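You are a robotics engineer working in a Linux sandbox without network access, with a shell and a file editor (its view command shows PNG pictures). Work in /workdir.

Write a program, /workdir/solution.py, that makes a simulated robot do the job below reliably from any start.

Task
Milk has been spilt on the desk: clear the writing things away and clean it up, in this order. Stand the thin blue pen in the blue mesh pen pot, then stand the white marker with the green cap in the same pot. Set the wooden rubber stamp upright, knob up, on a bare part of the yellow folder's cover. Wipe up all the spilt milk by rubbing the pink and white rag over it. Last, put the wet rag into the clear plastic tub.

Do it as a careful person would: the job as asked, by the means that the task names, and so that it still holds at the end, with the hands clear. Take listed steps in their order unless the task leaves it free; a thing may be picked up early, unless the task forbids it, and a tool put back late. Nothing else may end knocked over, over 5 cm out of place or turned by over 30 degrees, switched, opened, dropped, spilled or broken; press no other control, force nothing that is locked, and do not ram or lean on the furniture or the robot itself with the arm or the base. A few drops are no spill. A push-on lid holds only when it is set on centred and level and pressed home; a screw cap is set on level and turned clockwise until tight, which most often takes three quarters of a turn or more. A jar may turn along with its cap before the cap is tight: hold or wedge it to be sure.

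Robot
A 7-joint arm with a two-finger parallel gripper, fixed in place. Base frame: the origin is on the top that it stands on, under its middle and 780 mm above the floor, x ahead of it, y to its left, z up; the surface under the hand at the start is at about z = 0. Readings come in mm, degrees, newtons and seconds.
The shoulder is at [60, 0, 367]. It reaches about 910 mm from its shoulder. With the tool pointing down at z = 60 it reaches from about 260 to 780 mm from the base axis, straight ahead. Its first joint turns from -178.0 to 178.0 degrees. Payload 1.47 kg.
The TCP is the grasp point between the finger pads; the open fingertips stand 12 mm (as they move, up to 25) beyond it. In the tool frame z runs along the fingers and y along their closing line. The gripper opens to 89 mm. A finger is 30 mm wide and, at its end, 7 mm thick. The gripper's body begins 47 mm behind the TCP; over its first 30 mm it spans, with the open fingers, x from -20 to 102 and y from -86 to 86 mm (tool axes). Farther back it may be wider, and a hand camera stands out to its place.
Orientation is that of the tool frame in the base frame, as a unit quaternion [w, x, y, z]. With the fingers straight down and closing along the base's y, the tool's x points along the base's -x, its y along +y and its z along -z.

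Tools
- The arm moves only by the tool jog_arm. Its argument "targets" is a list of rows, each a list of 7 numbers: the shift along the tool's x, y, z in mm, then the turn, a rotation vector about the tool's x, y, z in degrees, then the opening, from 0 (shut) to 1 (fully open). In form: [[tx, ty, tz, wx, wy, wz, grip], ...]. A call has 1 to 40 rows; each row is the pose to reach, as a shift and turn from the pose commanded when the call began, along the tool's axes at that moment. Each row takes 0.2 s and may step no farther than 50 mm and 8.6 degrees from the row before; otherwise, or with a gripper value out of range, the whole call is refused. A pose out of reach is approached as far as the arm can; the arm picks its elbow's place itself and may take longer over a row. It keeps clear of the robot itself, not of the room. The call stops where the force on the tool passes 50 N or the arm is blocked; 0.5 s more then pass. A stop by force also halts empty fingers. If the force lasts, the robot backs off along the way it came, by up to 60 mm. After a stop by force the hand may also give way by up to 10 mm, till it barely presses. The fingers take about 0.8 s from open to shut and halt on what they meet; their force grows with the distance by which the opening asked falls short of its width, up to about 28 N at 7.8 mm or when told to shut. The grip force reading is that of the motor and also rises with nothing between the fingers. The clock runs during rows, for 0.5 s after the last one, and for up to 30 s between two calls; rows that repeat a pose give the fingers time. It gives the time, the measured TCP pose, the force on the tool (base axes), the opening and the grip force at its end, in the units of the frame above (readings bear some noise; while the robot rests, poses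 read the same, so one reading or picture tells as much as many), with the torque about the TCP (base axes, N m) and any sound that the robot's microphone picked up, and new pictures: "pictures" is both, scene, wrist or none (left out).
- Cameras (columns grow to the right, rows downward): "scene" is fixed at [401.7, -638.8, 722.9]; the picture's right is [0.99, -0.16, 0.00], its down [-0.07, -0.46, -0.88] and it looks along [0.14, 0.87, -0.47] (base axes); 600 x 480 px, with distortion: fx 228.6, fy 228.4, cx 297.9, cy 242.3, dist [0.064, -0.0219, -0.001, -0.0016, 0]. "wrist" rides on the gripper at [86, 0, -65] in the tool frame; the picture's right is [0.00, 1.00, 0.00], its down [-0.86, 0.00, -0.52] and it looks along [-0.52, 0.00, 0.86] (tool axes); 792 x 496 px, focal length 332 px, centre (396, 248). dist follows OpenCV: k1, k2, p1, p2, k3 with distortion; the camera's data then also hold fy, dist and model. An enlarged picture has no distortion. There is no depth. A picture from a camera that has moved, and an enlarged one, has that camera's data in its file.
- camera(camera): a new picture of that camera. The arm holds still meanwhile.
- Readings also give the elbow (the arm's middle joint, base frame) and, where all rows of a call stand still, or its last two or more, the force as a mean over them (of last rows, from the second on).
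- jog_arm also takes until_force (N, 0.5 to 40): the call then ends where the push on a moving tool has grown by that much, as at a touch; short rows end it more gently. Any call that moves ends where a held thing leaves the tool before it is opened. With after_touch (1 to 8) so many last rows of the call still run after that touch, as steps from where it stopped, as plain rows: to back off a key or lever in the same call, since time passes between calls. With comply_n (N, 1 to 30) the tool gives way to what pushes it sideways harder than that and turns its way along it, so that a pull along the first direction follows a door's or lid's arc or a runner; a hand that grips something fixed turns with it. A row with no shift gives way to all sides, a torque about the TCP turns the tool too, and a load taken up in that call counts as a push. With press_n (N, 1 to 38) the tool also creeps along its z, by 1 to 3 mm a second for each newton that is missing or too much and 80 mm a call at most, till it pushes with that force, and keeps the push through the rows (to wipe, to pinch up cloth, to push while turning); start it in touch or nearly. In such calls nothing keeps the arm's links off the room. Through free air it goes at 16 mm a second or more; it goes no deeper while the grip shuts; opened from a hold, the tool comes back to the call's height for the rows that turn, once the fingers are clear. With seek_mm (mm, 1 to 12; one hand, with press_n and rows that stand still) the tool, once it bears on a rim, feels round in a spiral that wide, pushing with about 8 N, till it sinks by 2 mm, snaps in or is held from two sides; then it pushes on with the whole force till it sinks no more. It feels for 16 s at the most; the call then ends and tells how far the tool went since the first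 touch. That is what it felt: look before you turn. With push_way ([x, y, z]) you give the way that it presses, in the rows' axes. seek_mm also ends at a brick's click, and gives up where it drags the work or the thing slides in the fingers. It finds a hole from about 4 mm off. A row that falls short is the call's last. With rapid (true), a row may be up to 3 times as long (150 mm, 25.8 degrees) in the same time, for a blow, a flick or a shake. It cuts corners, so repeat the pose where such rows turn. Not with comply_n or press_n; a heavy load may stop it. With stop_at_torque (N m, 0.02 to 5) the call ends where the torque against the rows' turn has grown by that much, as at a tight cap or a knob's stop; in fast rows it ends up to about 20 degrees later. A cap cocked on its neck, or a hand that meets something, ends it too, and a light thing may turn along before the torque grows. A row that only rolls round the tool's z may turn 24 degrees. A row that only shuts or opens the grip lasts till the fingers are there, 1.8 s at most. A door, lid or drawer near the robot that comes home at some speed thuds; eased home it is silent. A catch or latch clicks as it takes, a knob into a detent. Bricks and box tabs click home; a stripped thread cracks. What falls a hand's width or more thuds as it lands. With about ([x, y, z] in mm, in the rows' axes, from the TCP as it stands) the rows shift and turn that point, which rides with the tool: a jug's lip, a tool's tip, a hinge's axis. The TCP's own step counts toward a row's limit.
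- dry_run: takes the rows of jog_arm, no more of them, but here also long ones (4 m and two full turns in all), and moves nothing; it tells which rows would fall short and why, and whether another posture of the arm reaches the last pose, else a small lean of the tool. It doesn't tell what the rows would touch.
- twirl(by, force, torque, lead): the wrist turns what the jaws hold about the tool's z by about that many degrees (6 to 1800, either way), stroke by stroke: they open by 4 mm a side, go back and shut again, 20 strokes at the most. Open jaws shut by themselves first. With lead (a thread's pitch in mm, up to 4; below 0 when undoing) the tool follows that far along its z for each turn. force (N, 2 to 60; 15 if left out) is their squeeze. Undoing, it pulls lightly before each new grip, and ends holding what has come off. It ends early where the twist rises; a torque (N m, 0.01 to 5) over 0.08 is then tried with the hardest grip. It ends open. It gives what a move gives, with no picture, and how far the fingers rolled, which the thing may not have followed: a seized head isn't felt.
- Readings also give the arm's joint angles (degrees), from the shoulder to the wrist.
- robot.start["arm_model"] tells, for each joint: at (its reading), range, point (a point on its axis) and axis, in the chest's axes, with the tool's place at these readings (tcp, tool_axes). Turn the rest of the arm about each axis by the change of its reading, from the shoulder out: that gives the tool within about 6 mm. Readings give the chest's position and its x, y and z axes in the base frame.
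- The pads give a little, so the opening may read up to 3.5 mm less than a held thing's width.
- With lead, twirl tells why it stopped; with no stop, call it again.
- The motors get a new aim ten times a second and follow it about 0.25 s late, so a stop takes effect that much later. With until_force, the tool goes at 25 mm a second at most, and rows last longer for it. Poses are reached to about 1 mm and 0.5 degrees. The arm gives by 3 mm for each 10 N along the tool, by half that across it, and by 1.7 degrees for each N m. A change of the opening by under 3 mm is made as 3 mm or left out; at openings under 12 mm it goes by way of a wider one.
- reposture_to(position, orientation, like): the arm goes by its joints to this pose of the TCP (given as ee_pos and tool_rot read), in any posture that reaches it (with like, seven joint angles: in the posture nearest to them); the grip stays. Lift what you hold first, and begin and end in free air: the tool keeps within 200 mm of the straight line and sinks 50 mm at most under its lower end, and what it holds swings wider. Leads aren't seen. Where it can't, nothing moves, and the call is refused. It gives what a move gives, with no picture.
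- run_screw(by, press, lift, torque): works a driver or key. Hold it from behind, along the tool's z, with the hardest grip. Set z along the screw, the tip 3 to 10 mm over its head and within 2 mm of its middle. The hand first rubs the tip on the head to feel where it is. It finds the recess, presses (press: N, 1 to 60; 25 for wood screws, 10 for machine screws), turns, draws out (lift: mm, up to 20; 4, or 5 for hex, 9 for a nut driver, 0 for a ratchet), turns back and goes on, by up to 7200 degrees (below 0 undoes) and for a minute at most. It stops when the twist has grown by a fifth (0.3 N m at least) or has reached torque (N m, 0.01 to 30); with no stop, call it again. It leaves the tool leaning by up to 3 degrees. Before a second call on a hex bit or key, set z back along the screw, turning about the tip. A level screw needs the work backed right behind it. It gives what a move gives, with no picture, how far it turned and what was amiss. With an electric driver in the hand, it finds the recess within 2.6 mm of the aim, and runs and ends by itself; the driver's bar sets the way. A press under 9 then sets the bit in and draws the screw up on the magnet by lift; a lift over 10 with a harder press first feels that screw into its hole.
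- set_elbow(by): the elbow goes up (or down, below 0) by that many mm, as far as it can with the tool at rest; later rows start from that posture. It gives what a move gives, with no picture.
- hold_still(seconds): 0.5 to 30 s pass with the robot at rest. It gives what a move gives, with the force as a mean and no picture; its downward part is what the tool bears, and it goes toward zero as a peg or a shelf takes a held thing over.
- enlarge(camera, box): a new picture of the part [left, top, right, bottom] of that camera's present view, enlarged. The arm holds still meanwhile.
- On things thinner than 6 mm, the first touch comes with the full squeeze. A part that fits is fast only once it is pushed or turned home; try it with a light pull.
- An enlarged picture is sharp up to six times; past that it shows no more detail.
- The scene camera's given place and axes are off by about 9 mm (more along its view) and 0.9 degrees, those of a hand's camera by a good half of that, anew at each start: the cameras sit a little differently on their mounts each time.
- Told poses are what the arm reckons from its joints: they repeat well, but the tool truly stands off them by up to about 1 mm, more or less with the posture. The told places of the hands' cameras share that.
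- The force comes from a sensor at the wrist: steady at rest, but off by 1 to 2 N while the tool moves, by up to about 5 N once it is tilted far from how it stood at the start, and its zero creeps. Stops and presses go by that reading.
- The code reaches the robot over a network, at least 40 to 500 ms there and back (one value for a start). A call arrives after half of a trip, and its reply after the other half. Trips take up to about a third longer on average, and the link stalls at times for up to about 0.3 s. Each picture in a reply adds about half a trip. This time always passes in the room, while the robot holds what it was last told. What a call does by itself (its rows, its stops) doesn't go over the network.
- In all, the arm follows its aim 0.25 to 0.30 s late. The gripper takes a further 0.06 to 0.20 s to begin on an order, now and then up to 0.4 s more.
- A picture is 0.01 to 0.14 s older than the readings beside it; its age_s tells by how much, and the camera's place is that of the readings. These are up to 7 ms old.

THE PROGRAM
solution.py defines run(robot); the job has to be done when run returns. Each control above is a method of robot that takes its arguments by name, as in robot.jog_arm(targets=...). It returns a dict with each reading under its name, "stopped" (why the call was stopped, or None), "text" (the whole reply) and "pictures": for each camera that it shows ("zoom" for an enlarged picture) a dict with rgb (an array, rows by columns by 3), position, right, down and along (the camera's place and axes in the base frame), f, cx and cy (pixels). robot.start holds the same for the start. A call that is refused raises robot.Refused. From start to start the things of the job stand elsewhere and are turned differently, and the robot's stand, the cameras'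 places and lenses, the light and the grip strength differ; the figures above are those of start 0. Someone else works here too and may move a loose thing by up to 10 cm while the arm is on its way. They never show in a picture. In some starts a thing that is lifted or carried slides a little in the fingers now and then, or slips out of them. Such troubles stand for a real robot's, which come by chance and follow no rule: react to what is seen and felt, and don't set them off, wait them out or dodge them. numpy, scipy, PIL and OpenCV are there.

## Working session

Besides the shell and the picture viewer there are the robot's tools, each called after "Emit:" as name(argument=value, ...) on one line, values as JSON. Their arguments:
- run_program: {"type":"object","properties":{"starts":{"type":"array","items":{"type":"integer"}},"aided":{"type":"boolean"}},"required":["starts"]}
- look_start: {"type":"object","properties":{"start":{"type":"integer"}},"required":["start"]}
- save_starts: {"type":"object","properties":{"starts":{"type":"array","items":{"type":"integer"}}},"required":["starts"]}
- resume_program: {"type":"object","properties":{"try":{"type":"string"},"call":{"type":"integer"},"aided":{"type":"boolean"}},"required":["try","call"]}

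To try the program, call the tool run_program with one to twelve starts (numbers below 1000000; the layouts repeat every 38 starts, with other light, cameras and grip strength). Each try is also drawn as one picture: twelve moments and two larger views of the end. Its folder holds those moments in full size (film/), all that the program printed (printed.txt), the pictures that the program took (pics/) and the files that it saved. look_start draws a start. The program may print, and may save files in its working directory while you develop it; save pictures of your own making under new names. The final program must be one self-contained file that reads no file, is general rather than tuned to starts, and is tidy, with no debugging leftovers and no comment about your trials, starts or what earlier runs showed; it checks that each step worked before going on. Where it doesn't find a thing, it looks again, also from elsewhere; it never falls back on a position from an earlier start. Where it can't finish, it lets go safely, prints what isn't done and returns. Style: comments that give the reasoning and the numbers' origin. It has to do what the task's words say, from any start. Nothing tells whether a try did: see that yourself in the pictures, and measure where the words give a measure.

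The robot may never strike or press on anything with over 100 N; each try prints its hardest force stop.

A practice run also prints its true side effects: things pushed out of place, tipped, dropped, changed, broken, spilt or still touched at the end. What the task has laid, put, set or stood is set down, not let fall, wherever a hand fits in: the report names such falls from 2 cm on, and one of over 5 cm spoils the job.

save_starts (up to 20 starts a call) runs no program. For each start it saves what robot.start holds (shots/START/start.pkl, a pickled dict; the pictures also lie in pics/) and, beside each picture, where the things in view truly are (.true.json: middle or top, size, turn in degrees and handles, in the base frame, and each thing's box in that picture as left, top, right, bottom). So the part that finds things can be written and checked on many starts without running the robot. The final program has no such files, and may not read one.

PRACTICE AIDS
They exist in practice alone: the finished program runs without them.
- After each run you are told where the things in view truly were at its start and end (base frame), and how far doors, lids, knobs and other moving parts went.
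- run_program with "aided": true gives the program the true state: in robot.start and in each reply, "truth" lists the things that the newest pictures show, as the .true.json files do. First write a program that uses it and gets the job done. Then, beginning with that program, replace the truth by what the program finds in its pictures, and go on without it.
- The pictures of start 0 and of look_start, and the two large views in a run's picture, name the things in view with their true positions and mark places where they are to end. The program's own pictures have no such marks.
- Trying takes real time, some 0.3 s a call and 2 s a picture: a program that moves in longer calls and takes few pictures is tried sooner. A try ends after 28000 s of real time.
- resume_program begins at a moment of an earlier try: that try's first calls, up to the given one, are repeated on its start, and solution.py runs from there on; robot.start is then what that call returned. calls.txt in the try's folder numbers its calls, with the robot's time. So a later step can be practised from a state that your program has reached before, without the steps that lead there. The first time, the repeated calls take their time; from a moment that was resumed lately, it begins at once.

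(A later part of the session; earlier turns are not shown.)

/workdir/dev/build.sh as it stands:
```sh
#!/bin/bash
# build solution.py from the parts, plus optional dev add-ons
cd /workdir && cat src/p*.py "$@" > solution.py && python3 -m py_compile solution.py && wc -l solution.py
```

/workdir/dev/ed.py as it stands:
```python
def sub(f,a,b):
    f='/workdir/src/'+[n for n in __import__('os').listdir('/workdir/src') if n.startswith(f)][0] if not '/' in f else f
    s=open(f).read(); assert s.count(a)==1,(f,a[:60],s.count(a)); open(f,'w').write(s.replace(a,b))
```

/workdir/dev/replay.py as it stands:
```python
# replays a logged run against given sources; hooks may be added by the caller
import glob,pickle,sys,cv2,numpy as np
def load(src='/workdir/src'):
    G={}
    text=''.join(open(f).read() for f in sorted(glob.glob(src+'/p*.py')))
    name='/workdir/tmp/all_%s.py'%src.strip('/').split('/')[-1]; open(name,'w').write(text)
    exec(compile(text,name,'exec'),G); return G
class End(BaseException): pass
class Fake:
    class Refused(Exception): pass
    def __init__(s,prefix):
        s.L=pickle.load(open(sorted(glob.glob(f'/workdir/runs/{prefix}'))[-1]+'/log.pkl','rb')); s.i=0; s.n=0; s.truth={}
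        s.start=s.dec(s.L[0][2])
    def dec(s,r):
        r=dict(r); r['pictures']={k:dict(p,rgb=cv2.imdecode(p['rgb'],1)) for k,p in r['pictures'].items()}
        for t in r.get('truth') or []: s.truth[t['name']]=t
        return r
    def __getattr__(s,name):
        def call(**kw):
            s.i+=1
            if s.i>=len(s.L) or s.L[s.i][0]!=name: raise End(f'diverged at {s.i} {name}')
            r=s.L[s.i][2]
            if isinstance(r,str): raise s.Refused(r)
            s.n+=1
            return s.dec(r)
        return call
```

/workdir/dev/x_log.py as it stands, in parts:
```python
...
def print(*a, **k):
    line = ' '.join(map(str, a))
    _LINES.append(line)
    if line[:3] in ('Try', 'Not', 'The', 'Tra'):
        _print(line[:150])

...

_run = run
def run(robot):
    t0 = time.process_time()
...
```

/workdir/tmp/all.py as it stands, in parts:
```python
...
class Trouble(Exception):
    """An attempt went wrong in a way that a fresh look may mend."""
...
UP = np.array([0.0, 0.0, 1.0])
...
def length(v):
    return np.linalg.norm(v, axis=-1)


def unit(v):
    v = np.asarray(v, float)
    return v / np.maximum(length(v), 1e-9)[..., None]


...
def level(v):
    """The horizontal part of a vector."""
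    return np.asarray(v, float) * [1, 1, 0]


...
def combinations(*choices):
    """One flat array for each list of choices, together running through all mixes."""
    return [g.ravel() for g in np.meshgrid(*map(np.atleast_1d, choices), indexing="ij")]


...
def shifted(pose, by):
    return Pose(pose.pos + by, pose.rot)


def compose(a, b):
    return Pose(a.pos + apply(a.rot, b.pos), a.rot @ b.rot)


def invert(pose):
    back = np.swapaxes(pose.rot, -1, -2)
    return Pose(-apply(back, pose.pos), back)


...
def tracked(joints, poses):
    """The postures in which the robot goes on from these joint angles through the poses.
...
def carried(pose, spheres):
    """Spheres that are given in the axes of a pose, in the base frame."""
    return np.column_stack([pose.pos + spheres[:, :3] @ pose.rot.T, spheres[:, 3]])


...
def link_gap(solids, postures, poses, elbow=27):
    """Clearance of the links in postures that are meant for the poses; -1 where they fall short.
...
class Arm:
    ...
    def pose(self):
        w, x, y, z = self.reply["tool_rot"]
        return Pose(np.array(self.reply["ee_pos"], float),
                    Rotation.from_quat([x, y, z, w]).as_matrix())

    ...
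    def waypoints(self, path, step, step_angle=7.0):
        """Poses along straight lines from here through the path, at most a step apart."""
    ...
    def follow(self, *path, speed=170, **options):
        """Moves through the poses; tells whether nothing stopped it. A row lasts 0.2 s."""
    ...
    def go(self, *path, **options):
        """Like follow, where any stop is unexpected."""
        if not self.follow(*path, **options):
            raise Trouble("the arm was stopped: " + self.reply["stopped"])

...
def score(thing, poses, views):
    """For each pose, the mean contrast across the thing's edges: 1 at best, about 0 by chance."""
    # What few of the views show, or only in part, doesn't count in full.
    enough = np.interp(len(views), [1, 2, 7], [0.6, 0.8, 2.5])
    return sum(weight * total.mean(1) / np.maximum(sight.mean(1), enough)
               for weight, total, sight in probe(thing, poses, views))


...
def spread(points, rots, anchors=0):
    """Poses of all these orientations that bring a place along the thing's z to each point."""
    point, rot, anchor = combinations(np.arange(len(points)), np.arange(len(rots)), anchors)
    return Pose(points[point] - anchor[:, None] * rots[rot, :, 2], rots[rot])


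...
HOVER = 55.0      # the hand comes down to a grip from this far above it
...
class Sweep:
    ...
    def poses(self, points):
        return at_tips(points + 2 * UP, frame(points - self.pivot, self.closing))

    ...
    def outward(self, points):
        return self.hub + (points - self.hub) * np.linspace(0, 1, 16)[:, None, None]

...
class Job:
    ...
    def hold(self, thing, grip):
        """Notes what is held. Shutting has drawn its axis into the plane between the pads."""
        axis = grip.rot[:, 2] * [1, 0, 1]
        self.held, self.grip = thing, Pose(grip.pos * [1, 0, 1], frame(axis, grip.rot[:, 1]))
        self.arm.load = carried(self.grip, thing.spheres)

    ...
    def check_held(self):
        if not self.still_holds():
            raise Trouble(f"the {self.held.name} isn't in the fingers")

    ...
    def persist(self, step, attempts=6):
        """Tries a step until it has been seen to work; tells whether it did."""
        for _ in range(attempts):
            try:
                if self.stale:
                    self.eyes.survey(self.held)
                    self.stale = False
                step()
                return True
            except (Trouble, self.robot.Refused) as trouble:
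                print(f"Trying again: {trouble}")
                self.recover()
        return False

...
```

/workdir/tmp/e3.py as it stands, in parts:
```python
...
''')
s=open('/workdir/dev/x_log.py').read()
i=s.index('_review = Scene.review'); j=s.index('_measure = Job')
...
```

```bash
cd /workdir && python3 - <<'E'
import sys; sys.path.insert(0,'/workdir/dev')
from ed import sub
sub('p8','''        seen = compose(invert(tool), found.pose)
        # A change of under 5 mm is within the cameras' remaining error.
        if found.score > thing.sure - 0.15 and length(carried(seen, thing.spheres) - self.arm.load).max() > 5:
            self.hold(thing, seen)
''','''        # It has to beat the unchanged grip clearly, given the cameras' remaining error of 2 mm.
        now, errors = compose(tool, grip), np.stack(combinations(*[[-2, 0, 2]] * 3), -1)
        unchanged = score(thing, spread(now.pos + errors, now.rot[None]), views).max()
        if found.score > max(unchanged + 0.13, thing.sure - 0.15):
            self.hold(thing, compose(invert(tool), found.pose))
''')
sub('p2','''        """Like follow, where any stop is unexpected."""
        if not self.follow(*path, **options):
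            raise Trouble("the arm was stopped: " + self.reply["stopped"])
''','''        """Like follow, where the last pose has to be reached."""
        if not self.follow(*path, **options):
            raise Trouble("the arm was stopped: " + self.reply["stopped"])
        if length(self.pose.pos - path[-1].pos) > 10:
            raise Trouble("the arm fell short of its aim")

    def allows(self, path):
        """Whether the robot itself finds nothing against going through the poses."""
        rows = self.rows(self.pose, self.waypoints(path, 100, 30))
        return "would fall short" not in self.robot.dry_run(targets=rows)

    def way_up(self, rise):
        """Straight up; but beside its stand the robot rises only while it also moves outward."""
        ways = [[shifted(self.pose, aside + z * UP) for z in (min(rise, 50), rise)]
                for aside in np.outer([0, 15, 30], unit(level(self.pose.pos)))]
        return next(filter(self.allows, ways), ways[0])
''')
sub('p2','''        if link_gap(solids, tracked(self.joints, poses), poses).min() < room:
            return False
        rows = self.rows(self.pose, self.waypoints(path, 100, 30))
        return "would fall short" not in self.robot.dry_run(targets=rows)
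''','''        return link_gap(solids, tracked(self.joints, poses), poses).min() >= room and self.allows(path)
''')
sub('p2','''            self.go(*path, speed=125, press_n=max(6 + self.idle_force, 1.0),
                    push_way=(-UP @ here.rot).tolist())
''','''            if not self.follow(*path, speed=125, press_n=max(6 + self.idle_force, 1.0),
                               push_way=(-UP @ here.rot).tolist()):
                raise Trouble("the arm was stopped: " + self.reply["stopped"])
''')
sub('p8','''        arm.go(shifted(arm.pose, HOVER * UP), speed=90)
        self.check_held()
        self.measure_grip''','''        arm.go(*arm.way_up(HOVER), speed=90)
        self.check_held()
        self.measure_grip''')
sub('p9','''            arm.follow(shifted(arm.pose, rise * UP), speed=90)''','''            arm.follow(*arm.way_up(rise), speed=90)''')
E
grep -n "shifted(arm.pose" src/*.py; grep -h "fit \(pen\|marker\) [3-9]v" runs/01[5-7]_*/log.txt | awk '{z=$0; sub(/.*at \[/,"",z); split(z,a,/[] ]+/); print}' | grep -v "z\[.*, 0.0\]\|z\[.*-0.0\]" | cut -c1-120 | head -70
```

```text
src/p8_job.py:178:        arm.go(shifted(arm.pose, rise * UP), speed=65)
src/p8_job.py:231:        arm.go(shifted(arm.pose, RAG.rise * UP), speed=90)
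src/p8_job.py:263:        arm.go(shifted(arm.pose, RAG.rise * UP), speed=90)
      fit pen 3v 0.86 at [ 531.3 -105.9   71.3] z[-0.16, -0.22, 0.96] err [ 2.3  1.1 -2.7] 0.5s
      fit pen 6v 0.61 at [ 529.4 -103.7   71.4] z[-0.19, -0.19, 0.96] err [ 0.4  3.3 -2.6] 0.7s
      fit marker 3v 0.88 at [556.5 -82.7  62.7] z[0.01, -0.48, -0.88] err [ 0.5 -1.7 -6.3] 0.5s
      fit pen 3v 0.68 at [ 393.9 -443.9   68.6] z[-0.22, -0.31, 0.92] err [ 1.9  3.1 -3.4] 0.5s
      fit marker 3v 0.62 at [ 413.8 -420.    68.1] z[0.13, -0.26, 0.96] err [-6.2 18.  -3.9] 0.6s
      fit pen 6v 0.64 at [ 391.5 -446.6   70.3] z[-0.19, -0.26, 0.95] err [-0.5  0.4 -1.7] 0.7s
      fit marker 6v 0.69 at [ 425.3 -433.    70.6] z[-0.08, -0.07, 0.99] err [ 5.3  5.  -1.4] 0.8s
      fit pen 3v 0.61 at [ 236.9 -389.8   69.4] z[-0.23, -0.27, 0.93] err [-0.1  3.2 -3.6] 0.4s
      fit pen 6v 0.56 at [ 237.5 -390.4   73.1] z[-0.14, 0.08, -0.99] err [0.5 2.6 0.1] 0.8s
      fit marker 3v 0.78 at [ 249.2 -364.9   71. ] z[-0.0, -0.0, -1.0] err [-1.8 -0.9 -1. ] 0.6s
      fit pen 6v 0.52 at [ 242.  -385.4   65.5] z[-0.34, -0.33, 0.88] err [ 5.   7.6 -7.5] 0.7s
      fit marker 6v 0.59 at [ 260.9 -373.9   70.1] z[-0.1, 0.13, 0.99] err [ 9.9 -9.9 -1.9] 0.9s
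      fit pen 3v 0.79 at [680.   42.9  72.9] z[-0.03, -0.17, -0.98] err [-1.   0.9 -1.1] 0.4s
      fit marker 3v 0.70 at [678.1   2.8  71. ] z[-0.0, -0.0, -1.0] err [-0.9 -1.2 -1. ] 0.6s
      fit pen 6v 0.53 at [680.9  42.8  72.9] z[-0.03, -0.17, -0.98] err [-0.1  0.8 -1.1] 0.9s
      fit marker 6v 0.70 at [678.4   2.4  71. ] z[-0.0, -0.0, -1.0] err [-0.6 -1.6 -1. ] 1.0s
      fit pen 6v 0.50 at [681.   42.4  72.9] z[-0.03, -0.17, -0.98] err [ 0.   0.4 -1.1] 1.1s
      fit marker 6v 0.69 at [678.6   2.   71. ] z[-0.0, -0.0, -1.0] err [-0.4 -2.  -1. ] 1.1s
      fit pen 3v 0.62 at [625.8  -3.5  71.3] z[0.1, -0.25, 0.96] err [-2.2  1.5 -1.7] 0.4s
      fit marker 3v 0.62 at [607.9  11.9  65.7] z[0.06, 0.38, -0.92] err [-3.1 -6.1 -0.3] 0.5s
      fit pen 9v 0.38 at [633.8  -8.6  73.8] z[0.05, 0.05, -1.0] err [ 5.8 -7.6  2.8] 1.6s
      fit marker 9v 0.73 at [618.9  13.9  62.3] z[0.05, 0.49, -0.87] err [ 1.9 -1.1 -2.7] 1.7s
      fit pen 3v 0.63 at [ 409.8 -102.1   71.8] z[0.15, 0.2, -0.97] err [-4.2 -0.1 -1.2] 0.4s
      fit marker 3v 0.67 at [418.9 -81.9  67.8] z[-0.03, -0.3, 0.95] err [ 6.9  2.1 -3.2] 0.4s
      fit pen 3v 0.78 at [ 554.2 -116.    71.3] z[0.1, -0.25, 0.96] err [ 1.2  1.  -2.7] 0.4s
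      fit pen 6v 0.79 at [ 553.  -112.2   73.7] z[0.04, -0.07, 1.0] err [ 0.   4.8 -0.3] 0.8s
      fit marker 3v 0.67 at [549.9 -78.4  71. ] z[-0.0, -0.0, -1.0] err [-0.1  3.6 -1. ] 0.5s
      fit pen 3v 0.57 at [659.8  28.5  70.1] z[0.31, -0.09, -0.95] err [-0.2 -0.5 -1.9] 0.5s
      fit marker 3v 0.69 at [674.9  -3.9  71. ] z[-0.0, -0.0, -1.0] err [-3.1  2.1 -1. ] 0.5s
      fit pen 3v 0.51 at [ 469.9 -101.5   71.2] z[0.14, 0.24, -0.96] err [-0.1 -0.5 -2.8] 0.4s
      fit pen 6v 0.57 at [477.8 -96.2  73.8] z[-0.06, 0.06, -1.0] err [ 7.8  4.8 -0.2] 0.8s
      fit pen 3v 0.57 at [ 475.  -101.    73.4] z[-0.02, 0.12, -0.99] err [ 5.  -0.  -0.6] 0.5s
      fit marker 3v 0.82 at [492.1 -86.6  70.8] z[0.03, 0.06, 1.0] err [-2.9 -5.6 -1.2] 0.5s
      fit pen 3v 0.65 at [640.5  15.1  67.4] z[-0.42, -0.01, -0.91] err [-0.5  0.1 -2.6] 0.4s
      fit marker 3v 0.64 at [611.7  39.4  71. ] z[-0.0, -0.0, -1.0] err [-5.3 -1.6 -1. ] 0.4s
      fit pen 3v 0.69 at [640.  -63.8  71.4] z[-0.07, -0.26, 0.96] err [-0.   0.2 -2.6] 0.4s
      fit marker 3v 0.85 at [649.5 -46.   64. ] z[0.27, -0.35, 0.9] err [ 0.5 -2.  -4. ] 0.5s
      fit pen 3v 0.55 at [426.  -81.5  62.7] z[-0.43, -0.33, -0.84] err [3.  1.5 0.7] 0.4s
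      fit pen 6v 0.44 at [407.1 -87.2  69.8] z[-0.11, -0.32, -0.94] err [-15.9  -4.2   7.8] 0.9s
      fit marker 3v 0.68 at [414.7 -79.8  70.8] z[0.03, -0.06, -1.0] err [ 1.7 -5.8 -1.2] 0.5s
      fit pen 6v 0.50 at [428.9 -60.1  71.6] z[-0.26, -0.02, -0.97] err [ 2.9 25.9  9.6] 0.8s
      fit marker 6v 0.59 at [411.4 -78.   71. ] z[-0.0, -0.0, -1.0] err [-1.6 -4.  -1. ] 0.8s
      fit pen 6v 0.47 at [428.7 -60.3  71.6] z[-0.26, -0.02, -0.97] err [ 2.7 25.7  9.6] 0.9s
      fit marker 6v 0.61 at [424.8 -79.9  69.1] z[-0.23, 0.06, 0.97] err [11.8 -5.9 -2.9] 0.9s
      fit pen 3v 0.53 at [680.5  37.2  70.1] z[-0.07, 0.32, 0.95] err [ 1.5 -2.8 -2.9] 0.4s
      fit pen 6v 0.47 at [681.7  38.7  71.3] z[-0.1, -0.25, -0.96] err [ 2.7 -1.3 -1.7] 0.8s
      fit pen 6v 0.48 at [676.8  39.2  71.4] z[0.07, -0.26, -0.96] err [-2.2 -0.8 -1.6] 0.7s
      fit marker 3v 0.71 at [663.1   2.   71. ] z[-0.0, -0.0, -1.0] err [ 1.1 -2.  -1. ] 0.6s
      fit pen 6v 0.43 at [662.5  29.6  66.4] z[-0.15, -0.43, -0.89] err [-16.5 -10.4  -6.6] 1.0s
      fit marker 6v 0.65 at [663.   2.  71.] z[-0.0, -0.0, -1.0] err [ 1. -2. -1.] 1.0s
      fit pen 3v 0.55 at [ 465.9 -100.1   72. ] z[-0.09, -0.22, 0.97] err [-4.1  1.9 -2. ] 0.3s
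      fit marker 3v 0.71 at [498.3 -91.3  71. ] z[0.0, 0.0, 1.0] err [-0.7 -0.3 -1. ] 0.5s
      fit pen 6v 0.52 at [ 467.6 -107.3   73.5] z[0.11, 0.04, -0.99] err [-2.4 -5.3 -0.5] 0.8s
      fit marker 6v 0.57 at [500.2 -89.1  70.6] z[-0.09, -0.07, 0.99] err [ 1.2  1.9 -1.4] 0.8s
      fit pen 3v 0.66 at [628.   26.3  67.6] z[-0.27, 0.32, -0.91] err [-2.   7.3  5.6] 0.4s
      fit marker 3v 0.80 at [602.7  23.2  71. ] z[0.0, 0.0, 1.0] err [ 1.7  1.2 -1. ] 0.6s
      fit pen 6v 0.59 at [626.4  27.   67.6] z[-0.27, 0.32, -0.91] err [-3.6  8.   5.6] 0.9s
      fit marker 6v 0.76 at [603.4  25.5  70.8] z[-0.01, -0.07, 1.0] err [ 2.4  3.5 -1.2] 0.9s
      fit pen 3v 0.61 at [642.2 -63.9  71.5] z[-0.04, -0.26, 0.97] err [ 2.2  0.1 -2.5] 0.4s
      fit marker 3v 0.89 at [651.6 -45.6  64.1] z[0.29, -0.33, 0.9] err [ 1.6 -2.6 -3.9] 0.5s
      fit pen 6v 0.64 at [637.2 -58.7  68.1] z[0.12, -0.38, 0.92] err [-2.8  5.3 -5.9] 0.9s
      fit marker 6v 0.81 at [649.8 -46.4  64. ] z[0.27, -0.35, 0.9] err [-0.2 -3.4 -4. ] 1.0s
```

```bash
cd /workdir && python3 - <<'E'
import sys; sys.path.insert(0,'/workdir/dev')
from ed import sub
sub('p9','''        """Tries a step until it has been seen to work; tells whether it did."""
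''','''        """Tries a step until it has been seen to work; tells whether it did.

        A picture that shows too little can upset the arithmetic; that calls for a new look too.
        """
''')
sub('p9','''except (Trouble, self.robot.Refused) as trouble:''','''except (Trouble, self.robot.Refused, ValueError, LookupError, cv2.error) as trouble:''')
sub('/workdir/dev/x_log.py','''_run = run
''','''_recover = Job.recover
def _traced_recover(self):
    import sys
    if not isinstance(sys.exc_info()[1], Trouble):
        print(traceback.format_exc())
    _recover(self)
Job.recover = _traced_recover

_run = run
''')
E
dev/build.sh dev/x_log.py
```

```text
2397 solution.py
```

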